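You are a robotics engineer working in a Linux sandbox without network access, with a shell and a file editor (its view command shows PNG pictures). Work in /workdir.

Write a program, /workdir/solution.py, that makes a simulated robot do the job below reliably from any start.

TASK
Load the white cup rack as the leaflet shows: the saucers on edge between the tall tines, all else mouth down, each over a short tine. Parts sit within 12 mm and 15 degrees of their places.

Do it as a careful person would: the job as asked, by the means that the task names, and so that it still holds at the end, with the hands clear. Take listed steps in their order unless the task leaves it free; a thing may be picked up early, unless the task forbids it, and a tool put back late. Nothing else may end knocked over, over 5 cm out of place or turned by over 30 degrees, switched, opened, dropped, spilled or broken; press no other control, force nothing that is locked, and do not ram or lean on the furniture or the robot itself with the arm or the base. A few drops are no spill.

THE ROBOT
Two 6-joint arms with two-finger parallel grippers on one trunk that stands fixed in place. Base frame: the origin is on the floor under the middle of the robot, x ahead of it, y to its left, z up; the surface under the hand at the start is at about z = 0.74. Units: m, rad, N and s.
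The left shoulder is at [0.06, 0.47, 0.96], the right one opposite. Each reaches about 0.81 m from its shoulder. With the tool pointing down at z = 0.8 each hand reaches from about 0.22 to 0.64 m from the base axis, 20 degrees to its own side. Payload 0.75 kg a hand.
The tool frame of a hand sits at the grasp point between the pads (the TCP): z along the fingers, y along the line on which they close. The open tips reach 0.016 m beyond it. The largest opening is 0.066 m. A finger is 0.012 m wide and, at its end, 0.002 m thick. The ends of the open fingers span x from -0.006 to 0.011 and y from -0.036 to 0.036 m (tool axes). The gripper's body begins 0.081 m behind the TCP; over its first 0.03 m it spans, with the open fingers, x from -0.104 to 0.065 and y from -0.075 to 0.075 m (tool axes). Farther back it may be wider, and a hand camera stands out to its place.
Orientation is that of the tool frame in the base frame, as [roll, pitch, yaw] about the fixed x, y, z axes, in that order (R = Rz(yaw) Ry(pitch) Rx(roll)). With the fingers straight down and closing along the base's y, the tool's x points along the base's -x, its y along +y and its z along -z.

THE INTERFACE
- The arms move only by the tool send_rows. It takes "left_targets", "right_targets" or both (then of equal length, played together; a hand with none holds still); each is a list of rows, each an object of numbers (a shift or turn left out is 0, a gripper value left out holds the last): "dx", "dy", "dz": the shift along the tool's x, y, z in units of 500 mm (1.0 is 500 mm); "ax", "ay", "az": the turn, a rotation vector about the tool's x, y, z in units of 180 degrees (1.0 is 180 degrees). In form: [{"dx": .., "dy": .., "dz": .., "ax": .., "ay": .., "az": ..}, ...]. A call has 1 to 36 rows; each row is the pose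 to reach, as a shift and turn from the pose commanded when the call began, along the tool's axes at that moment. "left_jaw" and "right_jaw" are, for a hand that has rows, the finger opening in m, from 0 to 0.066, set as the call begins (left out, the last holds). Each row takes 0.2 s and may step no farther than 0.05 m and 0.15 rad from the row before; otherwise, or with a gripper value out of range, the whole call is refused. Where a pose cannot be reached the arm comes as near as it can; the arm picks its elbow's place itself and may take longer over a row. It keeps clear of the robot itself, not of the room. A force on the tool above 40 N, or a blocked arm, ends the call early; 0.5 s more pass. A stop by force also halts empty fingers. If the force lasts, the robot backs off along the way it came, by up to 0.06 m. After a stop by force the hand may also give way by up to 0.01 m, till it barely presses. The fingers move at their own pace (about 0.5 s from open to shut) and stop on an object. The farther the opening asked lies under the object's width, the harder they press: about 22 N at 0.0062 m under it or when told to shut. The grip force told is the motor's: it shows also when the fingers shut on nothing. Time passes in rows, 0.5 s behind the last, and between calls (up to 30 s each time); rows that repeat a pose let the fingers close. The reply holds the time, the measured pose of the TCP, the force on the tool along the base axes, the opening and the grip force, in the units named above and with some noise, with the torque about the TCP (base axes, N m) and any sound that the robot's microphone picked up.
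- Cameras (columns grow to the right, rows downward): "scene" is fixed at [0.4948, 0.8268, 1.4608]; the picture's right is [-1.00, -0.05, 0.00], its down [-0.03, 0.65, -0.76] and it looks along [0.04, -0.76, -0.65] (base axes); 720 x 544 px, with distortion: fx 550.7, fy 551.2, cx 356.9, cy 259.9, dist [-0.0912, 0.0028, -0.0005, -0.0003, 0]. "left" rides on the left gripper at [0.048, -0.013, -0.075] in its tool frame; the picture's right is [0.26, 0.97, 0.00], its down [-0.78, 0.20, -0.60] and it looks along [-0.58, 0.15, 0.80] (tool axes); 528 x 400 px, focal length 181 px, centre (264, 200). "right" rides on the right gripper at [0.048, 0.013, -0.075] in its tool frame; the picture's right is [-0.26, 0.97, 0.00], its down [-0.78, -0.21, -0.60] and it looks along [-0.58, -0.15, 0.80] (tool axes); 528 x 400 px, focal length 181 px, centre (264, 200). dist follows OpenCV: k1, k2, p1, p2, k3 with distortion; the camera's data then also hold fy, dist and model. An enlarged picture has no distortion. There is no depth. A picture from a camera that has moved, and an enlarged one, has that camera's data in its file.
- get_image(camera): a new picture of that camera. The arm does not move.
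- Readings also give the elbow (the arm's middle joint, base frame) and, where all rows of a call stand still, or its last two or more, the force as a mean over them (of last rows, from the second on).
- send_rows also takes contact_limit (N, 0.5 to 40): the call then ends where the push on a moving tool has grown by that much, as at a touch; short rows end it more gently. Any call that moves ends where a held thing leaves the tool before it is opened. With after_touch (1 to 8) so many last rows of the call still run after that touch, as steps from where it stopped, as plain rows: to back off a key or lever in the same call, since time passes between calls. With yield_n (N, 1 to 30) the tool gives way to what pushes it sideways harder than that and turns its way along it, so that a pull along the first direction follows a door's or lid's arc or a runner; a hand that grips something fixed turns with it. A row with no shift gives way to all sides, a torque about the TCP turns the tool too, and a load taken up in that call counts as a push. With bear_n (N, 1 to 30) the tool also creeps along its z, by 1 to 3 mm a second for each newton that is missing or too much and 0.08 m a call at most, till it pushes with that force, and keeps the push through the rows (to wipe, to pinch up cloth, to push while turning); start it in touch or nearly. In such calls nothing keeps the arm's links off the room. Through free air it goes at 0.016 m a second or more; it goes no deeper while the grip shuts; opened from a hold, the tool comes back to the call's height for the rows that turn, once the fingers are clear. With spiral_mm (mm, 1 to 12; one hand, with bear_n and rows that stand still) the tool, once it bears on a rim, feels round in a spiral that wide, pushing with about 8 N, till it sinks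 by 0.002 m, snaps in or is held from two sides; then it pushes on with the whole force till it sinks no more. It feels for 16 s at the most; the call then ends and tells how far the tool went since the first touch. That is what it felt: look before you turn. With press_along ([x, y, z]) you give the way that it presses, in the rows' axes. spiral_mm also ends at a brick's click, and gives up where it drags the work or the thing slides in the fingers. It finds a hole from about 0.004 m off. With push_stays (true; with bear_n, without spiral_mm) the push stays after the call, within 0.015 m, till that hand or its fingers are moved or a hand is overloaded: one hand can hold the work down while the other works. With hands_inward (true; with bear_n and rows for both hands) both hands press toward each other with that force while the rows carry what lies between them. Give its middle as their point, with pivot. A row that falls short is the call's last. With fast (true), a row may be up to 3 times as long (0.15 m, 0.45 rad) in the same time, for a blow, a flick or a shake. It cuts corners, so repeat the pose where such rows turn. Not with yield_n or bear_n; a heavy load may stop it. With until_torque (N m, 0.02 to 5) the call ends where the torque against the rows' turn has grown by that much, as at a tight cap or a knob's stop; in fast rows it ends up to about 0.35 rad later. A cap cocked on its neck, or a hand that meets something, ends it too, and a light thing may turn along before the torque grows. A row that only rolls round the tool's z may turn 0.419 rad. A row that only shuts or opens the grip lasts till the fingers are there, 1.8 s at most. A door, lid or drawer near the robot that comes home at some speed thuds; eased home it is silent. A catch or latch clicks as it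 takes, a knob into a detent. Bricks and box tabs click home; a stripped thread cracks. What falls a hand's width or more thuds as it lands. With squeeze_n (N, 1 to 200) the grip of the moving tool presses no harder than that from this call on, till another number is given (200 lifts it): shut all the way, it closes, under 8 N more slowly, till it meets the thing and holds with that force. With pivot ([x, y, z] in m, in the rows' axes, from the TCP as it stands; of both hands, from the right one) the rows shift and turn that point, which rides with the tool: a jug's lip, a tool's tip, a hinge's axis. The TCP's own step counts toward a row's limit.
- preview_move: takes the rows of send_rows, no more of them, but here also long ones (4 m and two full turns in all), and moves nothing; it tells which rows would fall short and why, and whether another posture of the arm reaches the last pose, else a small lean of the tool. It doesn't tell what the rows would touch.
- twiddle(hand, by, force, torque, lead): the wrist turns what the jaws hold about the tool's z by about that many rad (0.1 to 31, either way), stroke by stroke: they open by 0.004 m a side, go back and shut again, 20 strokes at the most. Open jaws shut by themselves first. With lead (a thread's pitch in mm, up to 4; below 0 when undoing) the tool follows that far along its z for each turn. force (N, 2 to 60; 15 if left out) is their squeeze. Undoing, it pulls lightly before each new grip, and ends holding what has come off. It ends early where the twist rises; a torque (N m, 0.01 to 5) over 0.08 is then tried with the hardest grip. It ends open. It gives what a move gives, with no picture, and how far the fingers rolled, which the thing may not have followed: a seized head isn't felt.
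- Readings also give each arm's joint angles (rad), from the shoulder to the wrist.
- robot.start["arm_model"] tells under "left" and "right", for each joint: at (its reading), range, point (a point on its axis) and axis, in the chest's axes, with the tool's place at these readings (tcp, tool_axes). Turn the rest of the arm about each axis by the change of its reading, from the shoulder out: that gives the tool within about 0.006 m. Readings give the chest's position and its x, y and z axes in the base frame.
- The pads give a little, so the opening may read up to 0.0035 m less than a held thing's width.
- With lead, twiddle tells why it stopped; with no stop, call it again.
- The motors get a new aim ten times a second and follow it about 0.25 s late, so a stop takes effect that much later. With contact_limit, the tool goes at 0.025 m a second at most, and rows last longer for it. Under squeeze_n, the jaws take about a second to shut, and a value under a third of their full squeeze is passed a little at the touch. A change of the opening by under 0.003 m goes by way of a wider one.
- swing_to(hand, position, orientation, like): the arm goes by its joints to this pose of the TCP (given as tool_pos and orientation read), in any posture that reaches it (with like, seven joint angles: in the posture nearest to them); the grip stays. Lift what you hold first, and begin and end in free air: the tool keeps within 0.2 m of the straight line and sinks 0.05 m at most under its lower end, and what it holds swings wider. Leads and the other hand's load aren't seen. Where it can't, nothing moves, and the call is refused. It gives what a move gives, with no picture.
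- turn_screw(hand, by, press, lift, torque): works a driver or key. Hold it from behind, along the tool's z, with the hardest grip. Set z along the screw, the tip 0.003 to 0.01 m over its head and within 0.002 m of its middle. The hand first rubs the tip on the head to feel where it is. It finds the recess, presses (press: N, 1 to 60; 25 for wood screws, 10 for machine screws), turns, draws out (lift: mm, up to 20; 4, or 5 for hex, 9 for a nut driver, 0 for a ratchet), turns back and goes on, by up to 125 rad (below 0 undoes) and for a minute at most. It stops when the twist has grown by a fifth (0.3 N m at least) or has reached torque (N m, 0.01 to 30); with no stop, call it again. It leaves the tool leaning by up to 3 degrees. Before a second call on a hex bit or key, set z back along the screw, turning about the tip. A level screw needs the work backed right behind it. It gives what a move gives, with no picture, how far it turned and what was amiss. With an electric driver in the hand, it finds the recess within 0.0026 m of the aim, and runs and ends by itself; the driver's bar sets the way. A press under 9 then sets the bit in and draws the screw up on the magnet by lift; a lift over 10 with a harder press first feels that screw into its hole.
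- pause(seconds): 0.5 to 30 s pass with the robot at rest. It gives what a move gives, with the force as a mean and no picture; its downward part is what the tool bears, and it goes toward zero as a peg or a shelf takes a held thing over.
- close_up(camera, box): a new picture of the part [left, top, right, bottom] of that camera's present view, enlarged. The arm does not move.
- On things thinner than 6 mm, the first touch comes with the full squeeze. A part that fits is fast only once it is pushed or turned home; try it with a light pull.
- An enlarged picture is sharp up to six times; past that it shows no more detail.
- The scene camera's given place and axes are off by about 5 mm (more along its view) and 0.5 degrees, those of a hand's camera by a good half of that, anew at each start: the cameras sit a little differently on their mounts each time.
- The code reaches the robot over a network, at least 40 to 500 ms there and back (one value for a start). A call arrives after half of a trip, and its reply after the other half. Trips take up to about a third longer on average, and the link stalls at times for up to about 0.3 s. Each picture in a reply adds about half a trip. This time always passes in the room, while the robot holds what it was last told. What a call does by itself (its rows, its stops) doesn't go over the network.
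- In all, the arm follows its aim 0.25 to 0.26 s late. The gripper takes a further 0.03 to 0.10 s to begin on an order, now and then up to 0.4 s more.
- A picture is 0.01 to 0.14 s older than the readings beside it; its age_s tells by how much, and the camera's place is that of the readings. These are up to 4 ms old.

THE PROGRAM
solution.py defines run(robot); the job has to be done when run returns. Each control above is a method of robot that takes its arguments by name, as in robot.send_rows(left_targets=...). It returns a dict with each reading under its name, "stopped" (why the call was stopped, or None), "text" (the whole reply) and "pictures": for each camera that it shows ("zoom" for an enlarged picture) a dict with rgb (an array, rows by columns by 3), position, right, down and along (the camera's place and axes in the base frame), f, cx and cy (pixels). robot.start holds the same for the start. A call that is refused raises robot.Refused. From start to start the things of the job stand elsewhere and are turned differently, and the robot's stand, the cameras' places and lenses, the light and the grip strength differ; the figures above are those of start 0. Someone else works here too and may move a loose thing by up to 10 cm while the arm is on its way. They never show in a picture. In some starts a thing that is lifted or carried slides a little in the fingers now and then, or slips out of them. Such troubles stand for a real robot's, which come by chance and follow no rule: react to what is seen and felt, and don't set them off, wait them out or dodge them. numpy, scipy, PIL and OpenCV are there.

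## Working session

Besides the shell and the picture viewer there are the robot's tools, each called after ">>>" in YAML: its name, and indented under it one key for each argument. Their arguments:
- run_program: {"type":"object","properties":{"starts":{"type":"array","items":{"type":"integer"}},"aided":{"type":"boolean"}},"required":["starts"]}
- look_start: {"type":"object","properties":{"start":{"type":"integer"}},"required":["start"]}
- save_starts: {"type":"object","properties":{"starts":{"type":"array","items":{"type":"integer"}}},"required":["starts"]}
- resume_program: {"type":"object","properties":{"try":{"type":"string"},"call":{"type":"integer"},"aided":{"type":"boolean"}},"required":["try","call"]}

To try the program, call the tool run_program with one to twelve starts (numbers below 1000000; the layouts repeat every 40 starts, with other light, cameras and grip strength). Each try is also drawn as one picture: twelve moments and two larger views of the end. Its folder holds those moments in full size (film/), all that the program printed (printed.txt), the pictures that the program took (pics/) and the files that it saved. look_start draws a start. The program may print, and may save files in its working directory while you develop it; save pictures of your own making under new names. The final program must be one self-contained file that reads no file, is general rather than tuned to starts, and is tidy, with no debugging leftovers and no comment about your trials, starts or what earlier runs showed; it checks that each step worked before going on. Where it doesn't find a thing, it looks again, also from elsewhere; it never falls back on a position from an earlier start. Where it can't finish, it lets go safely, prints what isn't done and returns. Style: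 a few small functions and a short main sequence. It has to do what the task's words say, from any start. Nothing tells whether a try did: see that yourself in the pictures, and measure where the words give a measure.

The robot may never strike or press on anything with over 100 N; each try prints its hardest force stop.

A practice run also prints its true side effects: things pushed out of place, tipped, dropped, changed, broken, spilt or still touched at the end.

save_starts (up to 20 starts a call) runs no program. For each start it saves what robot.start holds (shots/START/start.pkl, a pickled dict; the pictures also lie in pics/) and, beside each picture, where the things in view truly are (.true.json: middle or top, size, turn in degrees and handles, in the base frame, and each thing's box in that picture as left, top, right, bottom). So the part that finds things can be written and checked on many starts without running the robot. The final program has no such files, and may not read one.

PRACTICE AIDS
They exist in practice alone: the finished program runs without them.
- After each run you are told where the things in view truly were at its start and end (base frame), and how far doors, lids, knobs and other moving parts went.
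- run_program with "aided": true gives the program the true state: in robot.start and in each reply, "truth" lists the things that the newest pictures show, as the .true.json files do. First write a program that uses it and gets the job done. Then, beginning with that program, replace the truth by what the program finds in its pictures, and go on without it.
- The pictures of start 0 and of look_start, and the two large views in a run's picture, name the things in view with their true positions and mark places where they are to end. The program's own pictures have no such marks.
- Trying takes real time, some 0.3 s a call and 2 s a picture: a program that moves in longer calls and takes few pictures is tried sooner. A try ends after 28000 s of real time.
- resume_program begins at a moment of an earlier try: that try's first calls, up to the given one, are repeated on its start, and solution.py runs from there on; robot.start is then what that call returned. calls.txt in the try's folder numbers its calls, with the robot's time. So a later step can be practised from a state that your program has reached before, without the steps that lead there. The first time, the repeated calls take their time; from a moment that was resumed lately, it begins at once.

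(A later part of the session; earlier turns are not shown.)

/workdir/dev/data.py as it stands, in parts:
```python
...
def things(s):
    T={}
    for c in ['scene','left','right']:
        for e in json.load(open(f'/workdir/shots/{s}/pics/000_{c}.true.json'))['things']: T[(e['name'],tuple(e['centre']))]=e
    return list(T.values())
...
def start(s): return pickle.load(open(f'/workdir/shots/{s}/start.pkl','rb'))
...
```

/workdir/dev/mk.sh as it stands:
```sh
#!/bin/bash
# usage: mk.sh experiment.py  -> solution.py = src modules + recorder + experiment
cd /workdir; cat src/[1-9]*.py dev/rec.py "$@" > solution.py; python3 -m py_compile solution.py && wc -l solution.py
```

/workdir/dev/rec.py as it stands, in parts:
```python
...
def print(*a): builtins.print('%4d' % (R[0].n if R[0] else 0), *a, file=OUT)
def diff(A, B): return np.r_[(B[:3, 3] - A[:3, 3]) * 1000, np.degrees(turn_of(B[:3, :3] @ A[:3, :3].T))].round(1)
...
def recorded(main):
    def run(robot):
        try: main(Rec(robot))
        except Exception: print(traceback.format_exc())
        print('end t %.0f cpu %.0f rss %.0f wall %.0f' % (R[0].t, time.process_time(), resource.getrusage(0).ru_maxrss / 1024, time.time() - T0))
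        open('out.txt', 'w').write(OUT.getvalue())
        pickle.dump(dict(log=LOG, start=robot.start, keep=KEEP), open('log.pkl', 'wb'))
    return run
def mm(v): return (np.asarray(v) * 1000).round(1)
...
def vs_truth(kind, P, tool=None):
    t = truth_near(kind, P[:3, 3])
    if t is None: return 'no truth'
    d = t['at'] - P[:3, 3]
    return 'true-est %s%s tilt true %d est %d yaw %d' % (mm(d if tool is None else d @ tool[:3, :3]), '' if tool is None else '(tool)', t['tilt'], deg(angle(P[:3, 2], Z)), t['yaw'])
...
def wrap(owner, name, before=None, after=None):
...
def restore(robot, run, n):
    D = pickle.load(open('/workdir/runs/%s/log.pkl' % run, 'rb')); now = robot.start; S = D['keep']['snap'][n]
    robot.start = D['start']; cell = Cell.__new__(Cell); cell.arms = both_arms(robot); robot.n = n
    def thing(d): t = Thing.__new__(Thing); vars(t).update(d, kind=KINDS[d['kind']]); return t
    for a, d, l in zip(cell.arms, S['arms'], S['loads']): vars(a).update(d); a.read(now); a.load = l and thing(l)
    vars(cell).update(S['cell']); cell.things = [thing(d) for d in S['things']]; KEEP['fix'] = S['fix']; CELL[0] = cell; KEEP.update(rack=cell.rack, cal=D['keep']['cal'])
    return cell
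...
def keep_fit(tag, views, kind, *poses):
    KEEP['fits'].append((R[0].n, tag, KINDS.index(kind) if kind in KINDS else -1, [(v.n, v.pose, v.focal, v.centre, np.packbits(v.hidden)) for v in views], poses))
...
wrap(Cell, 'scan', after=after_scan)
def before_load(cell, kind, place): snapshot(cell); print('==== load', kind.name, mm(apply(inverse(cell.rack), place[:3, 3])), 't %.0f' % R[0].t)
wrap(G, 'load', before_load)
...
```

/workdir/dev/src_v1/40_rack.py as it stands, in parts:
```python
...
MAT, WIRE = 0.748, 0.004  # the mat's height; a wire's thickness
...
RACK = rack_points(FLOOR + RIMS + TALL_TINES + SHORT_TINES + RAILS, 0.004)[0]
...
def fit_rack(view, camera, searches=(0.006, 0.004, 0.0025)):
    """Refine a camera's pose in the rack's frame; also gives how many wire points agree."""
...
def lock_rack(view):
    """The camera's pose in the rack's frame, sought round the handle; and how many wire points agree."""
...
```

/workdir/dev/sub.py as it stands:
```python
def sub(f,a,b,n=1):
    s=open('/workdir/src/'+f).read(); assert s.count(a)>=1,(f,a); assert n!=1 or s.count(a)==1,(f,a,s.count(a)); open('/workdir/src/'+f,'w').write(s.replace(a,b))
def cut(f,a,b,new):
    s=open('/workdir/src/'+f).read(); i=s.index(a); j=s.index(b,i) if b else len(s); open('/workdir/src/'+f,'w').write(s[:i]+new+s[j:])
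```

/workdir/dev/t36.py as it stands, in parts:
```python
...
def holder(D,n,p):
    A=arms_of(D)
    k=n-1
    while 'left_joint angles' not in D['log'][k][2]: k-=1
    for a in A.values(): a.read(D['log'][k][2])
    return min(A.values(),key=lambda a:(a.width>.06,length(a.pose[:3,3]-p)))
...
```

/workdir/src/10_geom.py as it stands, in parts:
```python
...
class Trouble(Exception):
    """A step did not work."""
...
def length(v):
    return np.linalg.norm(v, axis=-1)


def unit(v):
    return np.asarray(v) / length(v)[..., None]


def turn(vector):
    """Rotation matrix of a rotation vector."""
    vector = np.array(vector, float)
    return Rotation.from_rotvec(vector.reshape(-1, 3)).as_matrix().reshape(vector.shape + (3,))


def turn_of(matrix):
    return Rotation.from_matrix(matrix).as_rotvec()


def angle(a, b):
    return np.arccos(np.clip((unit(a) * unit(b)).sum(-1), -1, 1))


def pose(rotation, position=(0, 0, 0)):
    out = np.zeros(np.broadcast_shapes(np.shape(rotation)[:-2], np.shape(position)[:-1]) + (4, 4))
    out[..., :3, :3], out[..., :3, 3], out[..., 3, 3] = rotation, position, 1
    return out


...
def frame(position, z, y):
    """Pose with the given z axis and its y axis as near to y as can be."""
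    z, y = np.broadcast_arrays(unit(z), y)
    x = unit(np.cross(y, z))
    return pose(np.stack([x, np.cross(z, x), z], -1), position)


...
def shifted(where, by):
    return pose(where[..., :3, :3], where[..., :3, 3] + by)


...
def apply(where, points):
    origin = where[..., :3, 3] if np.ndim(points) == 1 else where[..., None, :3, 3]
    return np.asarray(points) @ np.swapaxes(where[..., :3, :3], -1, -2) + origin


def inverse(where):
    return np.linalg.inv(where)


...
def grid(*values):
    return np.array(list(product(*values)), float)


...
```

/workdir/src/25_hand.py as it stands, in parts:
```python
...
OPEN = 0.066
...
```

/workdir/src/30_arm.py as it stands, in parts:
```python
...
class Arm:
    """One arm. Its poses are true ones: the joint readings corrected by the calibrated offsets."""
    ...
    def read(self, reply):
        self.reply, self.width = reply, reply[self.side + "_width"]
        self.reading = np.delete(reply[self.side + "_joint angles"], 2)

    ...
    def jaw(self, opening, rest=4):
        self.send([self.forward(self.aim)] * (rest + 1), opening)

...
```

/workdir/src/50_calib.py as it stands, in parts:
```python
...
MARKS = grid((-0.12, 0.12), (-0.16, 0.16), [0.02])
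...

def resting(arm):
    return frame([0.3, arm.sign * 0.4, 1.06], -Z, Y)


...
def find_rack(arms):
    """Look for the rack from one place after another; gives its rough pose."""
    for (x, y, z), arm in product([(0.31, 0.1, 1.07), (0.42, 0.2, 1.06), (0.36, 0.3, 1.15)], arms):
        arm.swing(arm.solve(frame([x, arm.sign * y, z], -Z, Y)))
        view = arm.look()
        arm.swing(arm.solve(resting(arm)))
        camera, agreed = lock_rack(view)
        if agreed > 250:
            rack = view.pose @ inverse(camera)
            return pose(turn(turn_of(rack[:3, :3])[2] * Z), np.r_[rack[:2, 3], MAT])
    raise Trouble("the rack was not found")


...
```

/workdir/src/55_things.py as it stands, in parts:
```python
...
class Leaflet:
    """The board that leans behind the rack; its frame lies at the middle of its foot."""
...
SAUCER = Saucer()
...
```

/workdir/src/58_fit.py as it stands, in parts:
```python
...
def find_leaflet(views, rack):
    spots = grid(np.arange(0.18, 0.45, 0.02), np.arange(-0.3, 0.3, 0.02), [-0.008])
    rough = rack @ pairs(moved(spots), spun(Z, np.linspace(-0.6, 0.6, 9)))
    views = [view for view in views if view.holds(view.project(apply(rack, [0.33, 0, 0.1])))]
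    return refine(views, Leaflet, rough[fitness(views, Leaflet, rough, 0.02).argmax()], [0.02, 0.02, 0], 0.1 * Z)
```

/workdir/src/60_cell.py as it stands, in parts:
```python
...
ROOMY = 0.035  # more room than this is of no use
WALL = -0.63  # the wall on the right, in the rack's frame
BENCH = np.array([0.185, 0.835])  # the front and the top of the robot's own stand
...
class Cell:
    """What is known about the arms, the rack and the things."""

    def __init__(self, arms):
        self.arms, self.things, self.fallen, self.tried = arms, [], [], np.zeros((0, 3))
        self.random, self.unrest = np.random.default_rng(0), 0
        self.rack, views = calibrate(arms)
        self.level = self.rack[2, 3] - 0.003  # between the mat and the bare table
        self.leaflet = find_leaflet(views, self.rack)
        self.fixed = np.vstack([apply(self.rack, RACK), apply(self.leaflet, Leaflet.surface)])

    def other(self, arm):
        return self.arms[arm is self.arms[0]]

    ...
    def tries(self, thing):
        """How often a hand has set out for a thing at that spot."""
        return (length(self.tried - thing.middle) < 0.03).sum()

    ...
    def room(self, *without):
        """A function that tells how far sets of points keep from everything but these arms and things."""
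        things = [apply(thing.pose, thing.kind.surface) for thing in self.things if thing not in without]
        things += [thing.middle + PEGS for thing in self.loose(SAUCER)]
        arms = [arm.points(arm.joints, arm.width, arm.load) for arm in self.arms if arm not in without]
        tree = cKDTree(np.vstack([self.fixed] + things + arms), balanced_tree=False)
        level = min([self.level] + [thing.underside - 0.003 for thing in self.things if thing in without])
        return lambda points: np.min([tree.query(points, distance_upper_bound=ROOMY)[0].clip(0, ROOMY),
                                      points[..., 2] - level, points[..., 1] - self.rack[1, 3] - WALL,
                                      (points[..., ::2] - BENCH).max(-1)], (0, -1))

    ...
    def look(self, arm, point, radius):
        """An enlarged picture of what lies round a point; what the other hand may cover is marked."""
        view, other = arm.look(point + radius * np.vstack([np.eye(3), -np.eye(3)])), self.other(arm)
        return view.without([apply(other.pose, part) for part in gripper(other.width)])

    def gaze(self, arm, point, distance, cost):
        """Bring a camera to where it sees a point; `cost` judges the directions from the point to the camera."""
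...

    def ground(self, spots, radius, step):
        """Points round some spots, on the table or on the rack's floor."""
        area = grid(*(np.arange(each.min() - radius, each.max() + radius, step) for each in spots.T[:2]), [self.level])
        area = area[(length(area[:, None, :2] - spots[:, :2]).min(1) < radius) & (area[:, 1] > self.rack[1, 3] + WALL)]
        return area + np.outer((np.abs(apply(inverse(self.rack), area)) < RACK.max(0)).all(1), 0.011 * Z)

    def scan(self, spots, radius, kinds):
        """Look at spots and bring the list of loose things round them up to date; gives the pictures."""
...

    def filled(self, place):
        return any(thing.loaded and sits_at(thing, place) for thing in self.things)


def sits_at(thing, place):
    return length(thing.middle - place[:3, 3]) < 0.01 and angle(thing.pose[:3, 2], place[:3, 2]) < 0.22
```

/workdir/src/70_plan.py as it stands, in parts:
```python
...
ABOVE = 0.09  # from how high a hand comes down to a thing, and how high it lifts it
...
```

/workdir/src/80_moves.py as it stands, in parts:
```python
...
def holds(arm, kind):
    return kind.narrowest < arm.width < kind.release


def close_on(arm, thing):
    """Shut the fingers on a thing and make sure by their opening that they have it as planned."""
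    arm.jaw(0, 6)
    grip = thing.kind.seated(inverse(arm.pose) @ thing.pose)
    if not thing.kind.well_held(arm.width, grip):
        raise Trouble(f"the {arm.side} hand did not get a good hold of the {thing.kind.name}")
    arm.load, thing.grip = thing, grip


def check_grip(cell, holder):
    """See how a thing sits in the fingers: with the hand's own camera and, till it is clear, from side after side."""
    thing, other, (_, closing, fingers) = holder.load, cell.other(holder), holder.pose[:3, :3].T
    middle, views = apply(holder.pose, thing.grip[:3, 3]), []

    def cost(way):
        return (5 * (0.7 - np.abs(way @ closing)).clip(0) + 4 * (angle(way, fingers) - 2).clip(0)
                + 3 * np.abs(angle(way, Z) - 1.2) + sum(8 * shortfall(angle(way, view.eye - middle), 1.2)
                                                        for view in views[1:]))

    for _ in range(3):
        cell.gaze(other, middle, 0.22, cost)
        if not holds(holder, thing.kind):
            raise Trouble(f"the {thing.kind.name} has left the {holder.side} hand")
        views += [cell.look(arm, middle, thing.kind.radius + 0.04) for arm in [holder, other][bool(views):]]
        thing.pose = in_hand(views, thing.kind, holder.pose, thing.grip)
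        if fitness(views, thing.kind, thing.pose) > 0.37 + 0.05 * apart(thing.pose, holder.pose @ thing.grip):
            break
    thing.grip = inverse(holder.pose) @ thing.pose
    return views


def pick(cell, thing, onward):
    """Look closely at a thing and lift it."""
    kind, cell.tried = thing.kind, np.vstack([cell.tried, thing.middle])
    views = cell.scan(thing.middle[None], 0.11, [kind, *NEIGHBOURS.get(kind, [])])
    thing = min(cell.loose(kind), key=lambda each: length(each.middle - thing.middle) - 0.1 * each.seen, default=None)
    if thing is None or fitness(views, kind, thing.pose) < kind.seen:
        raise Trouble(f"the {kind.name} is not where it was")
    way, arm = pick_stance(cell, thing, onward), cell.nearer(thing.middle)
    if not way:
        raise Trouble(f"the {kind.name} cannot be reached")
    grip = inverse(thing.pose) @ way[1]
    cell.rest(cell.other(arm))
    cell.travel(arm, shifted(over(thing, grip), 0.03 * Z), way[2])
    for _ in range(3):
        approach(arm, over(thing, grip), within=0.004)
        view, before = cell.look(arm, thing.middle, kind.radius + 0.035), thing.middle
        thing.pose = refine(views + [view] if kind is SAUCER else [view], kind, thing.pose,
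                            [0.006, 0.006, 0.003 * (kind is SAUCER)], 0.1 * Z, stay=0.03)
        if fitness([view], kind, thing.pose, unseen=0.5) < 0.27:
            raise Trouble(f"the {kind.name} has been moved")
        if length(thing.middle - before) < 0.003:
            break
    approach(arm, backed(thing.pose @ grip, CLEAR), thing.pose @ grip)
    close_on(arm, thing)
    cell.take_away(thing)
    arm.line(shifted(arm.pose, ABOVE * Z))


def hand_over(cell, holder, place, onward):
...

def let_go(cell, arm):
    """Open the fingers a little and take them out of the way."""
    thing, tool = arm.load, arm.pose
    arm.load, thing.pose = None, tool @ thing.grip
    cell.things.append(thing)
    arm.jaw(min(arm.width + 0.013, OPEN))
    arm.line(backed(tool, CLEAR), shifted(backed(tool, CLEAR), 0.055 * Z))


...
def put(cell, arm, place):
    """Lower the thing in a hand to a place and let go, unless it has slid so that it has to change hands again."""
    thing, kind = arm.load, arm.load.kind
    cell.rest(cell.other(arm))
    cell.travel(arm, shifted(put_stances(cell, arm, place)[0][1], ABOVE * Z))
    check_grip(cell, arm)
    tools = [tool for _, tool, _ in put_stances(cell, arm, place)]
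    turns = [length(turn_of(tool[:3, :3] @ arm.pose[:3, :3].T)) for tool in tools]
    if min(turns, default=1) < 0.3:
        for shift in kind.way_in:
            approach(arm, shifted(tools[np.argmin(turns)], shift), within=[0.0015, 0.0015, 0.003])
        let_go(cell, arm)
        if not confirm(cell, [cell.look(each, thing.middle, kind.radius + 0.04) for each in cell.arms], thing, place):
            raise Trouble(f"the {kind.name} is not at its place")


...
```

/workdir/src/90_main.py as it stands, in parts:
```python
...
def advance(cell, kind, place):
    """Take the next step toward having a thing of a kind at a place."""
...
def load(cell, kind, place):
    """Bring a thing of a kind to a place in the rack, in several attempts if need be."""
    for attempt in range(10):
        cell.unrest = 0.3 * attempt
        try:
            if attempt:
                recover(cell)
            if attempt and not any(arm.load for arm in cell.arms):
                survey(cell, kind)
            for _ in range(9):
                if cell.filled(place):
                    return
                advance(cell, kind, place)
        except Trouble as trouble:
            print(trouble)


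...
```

```bash
cd /workdir; cat runs/022_start24/out.txt | cut -c1-200; cat /tmp/t55a.txt
```

```text
  63 rack [577.8  -6.4 749.9] leaflet [277.  16.  -8.] t 148
  65 before 707 [1.4 1.7 1.4 0.1 0.2 0.1] []
  68 1 [  -1.  -205.    52.8] [-17.3, -9.5, 0.4]
  69 2 [  -1.9 -200.9   53.1] [-22.1, -12.7, 1.3]
  70 3 [  -0.9 -197.4   52.9] [-24.1, -14.2, 2.0]
  71 4 [   0.9 -197.5   53.3] [-24.8, -16.9, 2.3]
  72 5 [   3.  -196.9   52.5] [-25.4, -19.4, 2.4]
  73 6 [   4.6 -195.2   52. ] [-26.2, -20.9, 2.7]
  74 7 [   5.9 -192.7   52.1] [-24.5, -21.5, 4.2]
  75 8 [   6.5 -186.8   53.6] [-24.9, -21.2, 2.2]
  78 after 537 [ 3.  -6.8  0.6  0.1 -0.   0.7] []
  78 end t 198 cpu 27 rss 297 wall 155
020_2:117 left w2.7 new [-8.1 -4.5 -4.4] old [-4.3 -4.1 -3.1] tilt -5 fit 0.30
85 med [-0.28  0.14 -0.63 -0.24  0.64  1.53  1.58] p90 [1.8 1.6 1.9 2.2 0.7 3.  3.1] fit p5 0.41 cpu 1.2
020_2:364 left w52.0 new [ 3.  -8.3  4. ] old [ 0.4  4.7 -1. ] tilt 4 fit 0.44
020_24:303 left w50.3 new [ 6.4 -2.2 -5.4] old [ 5.1 -2.4 -4.3] tilt -3 fit 0.39
021_1:255 right w49.5 new [-6.4 -0.1 -1.9] old [ 15.3  -2.  -20.8] tilt -21 fit 0.28
021_31:286 left w50.0 new [ 0.9 -3.2 -4.4] old [ 0.8 -3.1 -4.4] tilt 7 fit 0.48
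021_31:393 left w51.6 new [-2.1 -1.   2.6] old [-1.7 -1.1  2.2] tilt 9 fit 0.45
021_9:211 right w51.1 new [ 1.6  0.4 -0.7] old [ 1.9  1.6 -1.3] tilt 8 fit 0.46
192 med [-0.1  -0.21 -0.42  0.57  0.51  1.68  1.69] p90 [1.9 1.8 1.8 3.4 0.6 2.8 2.8] fit p5 0.40 cpu 0.7
```

```bash
cd /workdir; export OMP_NUM_THREADS=1 OPENBLAS_NUM_THREADS=1; python3 - <<'E'
import sys; sys.path.insert(0,'dev'); import data
D=data.log('021_start26'); last=None
for i,(n,k,o) in enumerate(D['log'],1):
    for t in o.get('truth') or []:
        if t['name']=='leaflet' and (t['centre'],t['yaw'],t['tilt'])!=last: last=(t['centre'],t['yaw'],t['tilt']); print(i,last)
E
sed -n '/^ 37[0-9] ====/,/^ 450/p' runs/021_start26/out.txt | head -5;  grep -n "glass" runs/021_start26/out.txt | head -12 | cut -c1-200; grep -n "\.rack" src/*.py | cut -c1-160; cat dev/kin.py
```

```text
448 ([0.779, 0.053, 0.873], -88.0, 0)
459 ([0.78, 0.053, 0.873], -87.0, 0)
121: 436 ==== load shot glass [ 99. -65.  38.] t 1154
123: 449 scan glass [ 327. -386.   19.] 0.69 t0; glass [ 263. -290.   20.] 0.64 t1; glass [  57. -430.   26.] 0.56 t1; glass [224. -58.  16.] 0.56 t76;
124: 453 scan glass [ 327. -386.   19.] 0.69 t0; glass [ 263. -290.   20.] 0.64 t1; glass [  57. -430.   26.] 0.56 t1; glass [226. -59.  16.] 0.72 t69;
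139: 502   verified glass [ 0.8 -1.7 -0.9  0.5  0.7  1. ] fit 0.46 true-est [0.1 0.7 0.9] tilt true 180 est 179 yaw 80
140: 502 ==== load shot glass [  99. -142.   38.] t 1373
141: 507 scan glass [ 327. -386.   19.] 0.69 t0; glass [ 263. -290.   20.] 0.64 t1; glass [  57. -428.   28.] 0.60 t0;
156: 553   verified glass [-0.  -0.9  0.3  0.4 -0.  -3.7] fit 0.65 true-est [ 0.   0.9 -0.3] tilt true 180 est 180 yaw 168
157: 553 ==== load shot glass [ 33. -65.  38.] t 1513
158: 558 scan glass [ 264. -290.   19.] 0.76 t1; glass [ 328. -387.   17.] 0.74 t0;
169: 593   verified glass [-1.8 -1.1 -2.5  0.4  0.7  6.8] fit 0.60 true-est [-1.3  0.2  2.5] tilt true 180 est 179 yaw 150
170: 593 ==== load shot glass [  33. -142.   38.] t 1629
171: 598 scan glass [ 327. -386.   20.] 0.79 t0;
src/60_cell.py:18:        self.rack, views = calibrate(arms)
src/60_cell.py:19:        self.level = self.rack[2, 3] - 0.003  # between the mat and the bare table
src/60_cell.py:20:        self.leaflet = find_leaflet(views, self.rack)
src/60_cell.py:21:        self.fixed = np.vstack([apply(self.rack, RACK), apply(self.leaflet, Leaflet.surface)])
src/60_cell.py:48:                                      points[..., 2] - level, points[..., 1] - self.rack[1, 3] - WALL,
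src/60_cell.py:107:        area = area[(length(area[:, None, :2] - spots[:, :2]).min(1) < radius) & (area[:, 1] > self.rack[1, 3] + WALL)]
src/60_cell.py:108:        return area + np.outer((np.abs(apply(inverse(self.rack), area)) < RACK.max(0)).all(1), 0.011 * Z)
src/60_cell.py:131:            thing.loaded = any(sits_at(thing, place) for place in self.rack @ thing.kind.places)
src/60_cell.py:136:        if thing.kind is SAUCER and apply(inverse(self.rack), thing.middle)[1] > RACK[:, 1].max():
src/70_plan.py:124:    spots = apply(cell.rack, grid((-0.08, -0.02, 0.04), (-0.12, -0.06, 0, 0.06, 0.12), (0.15, 0.19, 0.24)))
src/70_plan.py:138:             + 8 * length(tools[:, :3, 3] - apply(cell.rack, [-0.03, 0, 0.05])))
src/80_moves.py:151:    spots = apply(cell.rack, grid((-0.12, -0.04, 0.04, 0.12), arm.sign * np.array([0.27, 0.33, 0.39]), [0.002]))
src/90_main.py:12:        cell.scan(apply(cell.rack, np.c_[spots, [0.03] * len(spots)]), 0.18, [kind, *NEIGHBOURS.get(kind, [])])
src/90_main.py:29:            arm.load, cell.fallen = None, [apply(inverse(cell.rack), arm.pose[:3, 3])[:2]]
src/90_main.py:45:        way, (ahead, aside, _) = pick_stance(cell, thing, onward), apply(inverse(cell.rack), thing.middle)
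src/90_main.py:88:        places = cell.rack @ kind.places
src/90_main.py:96:    return [(kind, place) for kind in KINDS for place in cell.rack @ kind.places if not cell.filled(place)]
"""kinematic dry run of the planner: python3 kin.py starts..."""
import sys,time,traceback
exec(open('/workdir/dev/lib.py').read())
N=dict(rows=0,calls=0)
def send(self,poses,jaw=None):
    N['rows']+=len(poses); N['calls']+=1
    self.reading=self.aim.copy()
    if jaw is not None: self.width=jaw if jaw>0 else (.0045 if CUR[0] is SAUCER else 2*CUR[0].radius-.005)
Arm.send=send; Arm.lead=lambda self,q:q.copy(); Arm.settle=lambda *a,**k:True; Arm.confirm_aim=lambda s:None; in_hand=lambda v,k,T,g:T@g; Beaker.well_held=Saucer.well_held=lambda *a:True
Cell.look=lambda *a:type('V',(),dict(pose=a[1].pose@a[1].mount))
refine=lambda views,kind,g,*a,**k:g
fitness=lambda *a,**k:np.array([1.])
detect=lambda *a:[]
LEAF={0:(.25,-.0435,-12),2:(.273,0,14),5:(.266,-.025,3),9:(.269,.095,-2),13:(.279,.131,-20),24:(.277,.016,6),26:(.256,0,1),27:(.273,-.01,10),31:(.2615,.068,13),32:(.258,-.062,0),38:(.227,.071,5)}
CUR=[None]; TXT=[]; FARS=pickle.load(open('/workdir/dev/far.pkl','rb'))
def phi(kind,g):
    z=g[:3,2]; return '%d/%d'%(np.degrees(angle(z,-Z)),1000*apply(g,PAD)[2]) if kind is not SAUCER else '%d'%np.degrees(angle(z*[1,1,0],-apply(g,PAD)*[1,1,0]))
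def wrap(name,f):
    g=globals()[name]
    def h(*a,**k):
        r=g(*a,**k); f(r,*a); return r
    globals()[name]=h
def on_close(r,arm,thing): TXT.append('%s%s@%d e%.2f'%(arm.side[0],phi(thing.kind,inverse(thing.grip)),np.degrees(angle(arm.pose[:3,2],-Z)),arm.joints[2]))
wrap('close_on',on_close)
LAST=[None]
def on_st(r,arm,room,where,grips,costs,opening,*a):
    if r: LAST[0]=(r[0][0],1000*room(arm.points(arm.solve(r[0][1]),opening)),np.degrees(angle(r[0][1][:3,2],-Z)))
wrap('stances',on_st)
PICK=[None]
wrap('pick_stance',lambda r,*a:PICK.__setitem__(0,r))
wrap('pick',lambda r,*a:TXT.append('(c%.1f w%d)'%(PICK[0][0],1000*PICK[0][2])))
wrap('meeting',lambda r,*a:r is None and TXT.append('NOMEET%s'%a[-1]))
wrap('put',lambda r,*a:TXT.append('put(c%.1f f%d t%d e%.2f)'%(*LAST[0],a[1].joints[2])))
def dry(s,kinds=KINDS):
    global calibrate,find_leaflet
    rack=moved(data.rack_centre(s)+[.002,0,0]); st=data.start(s); rng=np.random.default_rng(s)
    calibrate=lambda arms:(rack,[]); l=LEAF.get(s,(.3,.05,0)); find_leaflet=lambda *a:rack@pose(turn(np.radians(l[2])*Z),[l[0],l[1],-.008])
    arms=both_arms(Fake(st))
    for a in arms: a.swing(a.solve(resting(a)))
    cell=Cell(arms)
    for t in data.things(s):
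        if t['name']=='cup rack': continue
        k=KINDS_BY[t['name']]; c=np.array(t['centre'])
        R=turn(np.pi/2*X) if k is SAUCER else np.eye(3) if t['tilt']<30 else turn((rng.normal()*.1+(0 if c[0]-rack[0,3]>.2 else -1.57))*Z)@turn(1.47*Y)
        P=pose(R,c)
        if s in FARS and k is GLASS and length((rack@FARS[s])[:3,3]-c)<.02: P=rack@FARS[s]
        cell.things.append(Thing(k,P,.6))
    t0=time.process_time()
    for kind in KINDS:
        CUR[0]=kind
        for place in cell.rack@kind.places:
            if not cell.loose(kind): continue
            TXT.clear(); t=time.process_time()
            if kind not in kinds:
                th=cell.loose(kind)[0]; th.pose=place; th.loaded=True; continue
            load(cell,kind,place); ok=cell.filled(place); print(s,kind.name[-5:],'ok' if ok else 'FAIL','%.0fs'%(time.process_time()-t),*TXT)
        for a in arms: cell.rest(a)
    inspect(cell); clear_hands(cell)
    print(s,'cpu %.0f'%(time.process_time()-t0),N); N.update(rows=0,calls=0)
if __name__=='__main__':
    for s in sys.argv[1:]: dry(int(s))
```

```bash
cd /workdir; export OMP_NUM_THREADS=1 OPENBLAS_NUM_THREADS=1; cat > /tmp/e.py <<'E'
exec(open('dev/sub.py').read())
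sub('50_calib.py','''def resting(arm):''','''def rack_in(view, camera, height=MAT):
    """The pose of the rack, standing level, that a camera's pose in the rack's frame implies."""
    rack = view.pose @ inverse(camera)
    return pose(turn(turn_of(rack[:3, :3])[2] * Z), np.r_[rack[:2, 3], height])


def alike(rack, other):
    return length(apply(rack, MARKS) - apply(other, MARKS)).max() < 0.005


def resting(arm):''')
sub('50_calib.py','''            rack = view.pose @ inverse(camera)
            return pose(turn(turn_of(rack[:3, :3])[2] * Z), np.r_[rack[:2, 3], MAT])
''','''            return rack_in(view, camera)
''')
sub('60_cell.py',"WALL = -0.63  # the wall on the right, in the rack's frame","WALL = -0.63  # the wall on the right, in the mat's frame")
sub('60_cell.py','''    """What is known about the arms, the rack and the things."""''','''    """What is known about the arms, the rack and the things. The mat's frame lies where the rack stood at first."""''')
cut('60_cell.py','        self.level = self.rack','    def other(','''        self.mat, self.level = self.rack, self.rack[2, 3] - 0.003  # between the mat and the bare table
        self.leaflet = find_leaflet(views, self.mat)
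        self.fixed = apply(self.leaflet, Leaflet.surface)

''')
sub('60_cell.py','np.vstack([self.fixed] + things + arms)','np.vstack([self.fixed, apply(self.rack, RACK)] + things + arms)')
sub('60_cell.py','points[..., 1] - self.rack[1, 3] - WALL','points[..., 1] - self.mat[1, 3] - WALL')
sub('60_cell.py','area[:, 1] > self.rack[1, 3] + WALL','area[:, 1] > self.mat[1, 3] + WALL')
sub('60_cell.py','''    def ground(self''','''    def rack_views(self, free):
        """Pictures of the rack: from where the hands are, then from one place after another with a free hand."""
        yield from (arm.look() for arm in (free, self.other(free)))
        for toward in self.random.normal([-0.4, 0.4 * free.sign, 1], 0.3, (5, 3)):
            self.gaze(free, self.rack[:3, 3], 0.33, lambda way: 5 * angle(way, toward))
            yield free.look()

    def watch_rack(self, free):
        """Make sure that the rack has stayed; it is taken to stand elsewhere once two pictures agree on that."""
        height, elsewhere = self.rack[2, 3], []
        for view in self.rack_views(free):
            (near, staying), (camera, agreed) = fit_rack(view, inverse(self.rack) @ view.pose), lock_rack(view)
            if staying > max(180, 0.85 * agreed) and alike(rack_in(view, near, height), self.rack):
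                return
            elsewhere += [rack_in(view, camera, height)] if agreed > 250 else []
            if any(alike(elsewhere[-1], other) for other in elsewhere[:-1]):
                for thing in self.things:
                    thing.pose = elsewhere[-1] @ inverse(self.rack) @ thing.pose if thing.loaded else thing.pose
                self.rack = elsewhere[-1]
                raise Trouble("the rack has been moved")

    def ground(self''')
sub('80_moves.py','''        for shift in kind.way_in:
''','''        cell.watch_rack(cell.other(arm))
        for shift in kind.way_in:
''')
sub('80_moves.py','''        let_go(cell, arm)
        if not confirm''','''        cell.watch_rack(cell.other(arm))
        let_go(cell, arm)
        if not confirm''')
sub('80_moves.py','spots = apply(cell.rack, grid((-0.12, -0.04','spots = apply(cell.mat, grid((-0.12, -0.04')
sub('90_main.py',"in the rack's frame","in the mat's frame")
sub('90_main.py','cell.scan(apply(cell.rack,','cell.scan(apply(cell.mat,')
sub('90_main.py','[apply(inverse(cell.rack), arm.pose[:3, 3])[:2]]','[apply(inverse(cell.mat), arm.pose[:3, 3])[:2]]')
sub('90_main.py','''                if cell.filled(place):
                    return
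                advance(cell, kind, place)''','''                if cell.filled(place):
                    return
                advance(cell, kind, cell.rack @ place)''')
sub('90_main.py','for place in cell.rack @ kind.places if not cell.filled(place)]','for place in kind.places if not cell.filled(place)]')
sub('60_cell.py','''    def filled(self, place):
        return any(thing.loaded and sits_at(thing, place) for thing in self.things)''','''    def filled(self, place):
        """Whether a thing has been seen at a place, given in the rack's frame."""
        return any(thing.loaded and sits_at(thing, self.rack @ place) for thing in self.things)''')
sub('../dev/rec.py','mm(apply(inverse(cell.rack), place[:3, 3])), ','mm(place[:3, 3]), ')
sub('../dev/kin.py','for place in cell.rack@kind.places:','for place in kind.places:')
sub('../dev/kin.py','th.pose=place;','th.pose=cell.rack@place;')
sub('../dev/kin.py',"Cell.look=lambda *a:type('V',(),dict(pose=a[1].pose@a[1].mount))","Cell.look=lambda *a:type('V',(),dict(pose=a[1].pose@a[1].mount,eye=(a[1].pose@a[1].mount)[:3,3],without=lambda p:None)); Cell.watch_rack=lambda *a:None")
sub('../dev/lib.py',"    vars(cell).update(S['cell']);","    vars(cell).update(S['cell']); cell.mat=getattr(cell,'mat',cell.rack);")
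E
python3 /tmp/e.py
cat >> dev/rec.py <<'E'
_rv = Cell.rack_views
def rack_views(cell, free):
    for i, v in enumerate(_rv(cell, free)):
        keep_fit('rack', [v], None, cell.rack)
        if i:
            (a, n), (b, m) = fit_rack(v, inverse(cell.rack) @ v.pose), lock_rack(v)
            print('   rack view', i, n, diff(cell.rack, v.pose @ inverse(a)), m, m and diff(cell.rack, v.pose @ inverse(b)))
        yield v
Cell.rack_views = rack_views
E
cat > dev/e14.py <<'E'
# practice only: drops at the lift, and a wrong belief about the rack's place
RNG = [None]; DROP = [None]; ONCE = []
def plan_drop(r, m, cell, thing):
    if RNG[0].random() < (0.45 if thing.kind is SAUCER else 0.3) and cell.tries(thing) < 2: DROP[0] = RNG[0].uniform(0.35, 1.0)
wrap(Cell, 'take_away', after=plan_drop)
_line = Arm.line
def line(arm, *goals):
    if DROP[0] and arm.load:
        share, DROP[0] = DROP[0], None
        _line(arm, shifted(arm.pose, share * ABOVE * Z)); arm.jaw(min(arm.width + 0.012, OPEN), 2); arm.jaw(0, 5)
        print('DROPPED from %.0f' % (1000 * share * ABOVE), 'w %.1f' % (1000 * arm.width), vs_truth(arm.load.kind, arm.pose @ arm.load.grip))
    _line(arm, *goals)
Arm.line = line
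def corrupt(cell, *a):
    if not ONCE:
        ONCE.append(1); size = RNG[0].choice([0.2, 1])
        cell.rack = cell.rack @ pose(turn(size * RNG[0].uniform(-0.25, 0.25) * Z), size * 0.07 * np.r_[unit(RNG[0].normal(size=2)), 0]); print('CORRUPT', diff(cell.mat, cell.rack))
wrap(G, 'route', corrupt)
wrap(Cell, 'watch_rack', lambda cell, free: length(diff(cell.mat, cell.rack)) > 0 and print('   belief', diff(cell.mat, cell.rack)))
_run = recorded(run)
def run(robot):
    RNG[0] = np.random.default_rng(int(abs(robot.start['left_tool_pos'][0] * 1e4 + robot.start['right_tool_pos'][1] * 1e6))); _run(robot)
E
dev/mk.sh dev/e14.py; timeout 500 python3 dev/kin.py 5 | cut -c1-170
```

```text
1679 solution.py
5 aucer ok 2s l30@18 e1.22 (c2.4 w22) put(c1.7 f10 t61 e0.97)
5 aucer ok 2s l30@18 e1.17 (c1.4 w22) put(c0.8 f14 t46 e0.95)
5 aucer ok 1s l15@19 e1.14 (c0.7 w22) put(c0.4 f14 t32 e0.80)
5 aucer ok 1s l15@19 e1.03 (c0.7 w22) put(c0.4 f14 t32 e1.06)
5 o cup ok 11s l0/2@0 e1.57 (c3.9 w66) r135/-10@66 e1.22 put(c1.6 f13 t45 e0.96)
5 o cup ok 10s l0/2@0 e1.66 (c5.0 w66) r90/1@44 e1.13 l165/-9@79 e1.41 put(c0.2 f12 t15 e1.50)
5 o cup ok 10s l0/2@0 e1.97 (c4.6 w66) r90/-9@46 e1.12 l180/-9@69 e1.90 put(c0.1 f18 t0 e1.16)
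5 o cup ok 9s l0/1@0 e2.07 (c6.1 w66) r89/1@44 e1.13 l165/-9@79 e1.41 put(c1.3 f9 t14 e1.62)
5 glass ok 11s r119/-12@35 e2.15 (c4.9 w66) put(c3.0 f17 t60 e1.05)
5 glass ok 12s r83/15@22 e0.89 (c5.0 w54) l59/-13@77 e1.78 r149/-13@56 e1.01 put(c1.9 f9 t30 e0.78)
5 glass ok 4s r0/0@0 e1.36 (c3.9 w66) l135/-13@66 e1.37 put(c1.7 f11 t45 e0.93)
5 glass ok 5s r29/12@29 e1.02 (c8.4 w66) l89/0@39 e1.22 r165/-12@75 e1.23 put(c0.4 f12 t15 e0.73)
5 g cup ok 9s r0/1@0 e1.74 (c2.3 w66) l149/1@64 e1.86 put(c0.3 f13 t30 e1.11)
5 g cup ok 9s r0/9@0 e1.37 (c6.5 w66) l89/0@44 e1.01 r180/-7@69 e1.34 put(c1.1 f9 t0 e0.67)
5 g cup ok 7s r0/1@0 e1.58 (c2.5 w66) l165/-8@75 e1.20 put(c0.1 f12 t15 e0.83)
5 g cup ok 10s r0/10@0 e1.98 (c8.2 w66) l90/0@44 e1.01 r180/-7@69 e1.34 put(c2.8 f6 t0 e1.11)
5 cpu 114 {'rows': 5401, 'calls': 428}
```

```bash
cd /workdir; export OMP_NUM_THREADS=1 OPENBLAS_NUM_THREADS=1; cat > /tmp/e.py <<'E'
exec(open('dev/sub.py').read())
sub('80_moves.py','''def close_on(''','''def check_hold(arm):
    if not holds(arm, arm.load.kind):
        raise Trouble(f"the {arm.load.kind.name} has left the {arm.side} hand")


def close_on(''')
sub('80_moves.py','''        if not holds(holder, thing.kind):
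            raise Trouble(f"the {thing.kind.name} has left the {holder.side} hand")
''','''        check_hold(holder)
''')
sub('80_moves.py','''    arm.line(shifted(arm.pose, ABOVE * Z))
''','''    arm.line(shifted(arm.pose, ABOVE * Z))
    check_hold(arm)
''')
E
python3 /tmp/e.py; dev/mk.sh dev/e14.py
```

```text
1684 solution.py
```

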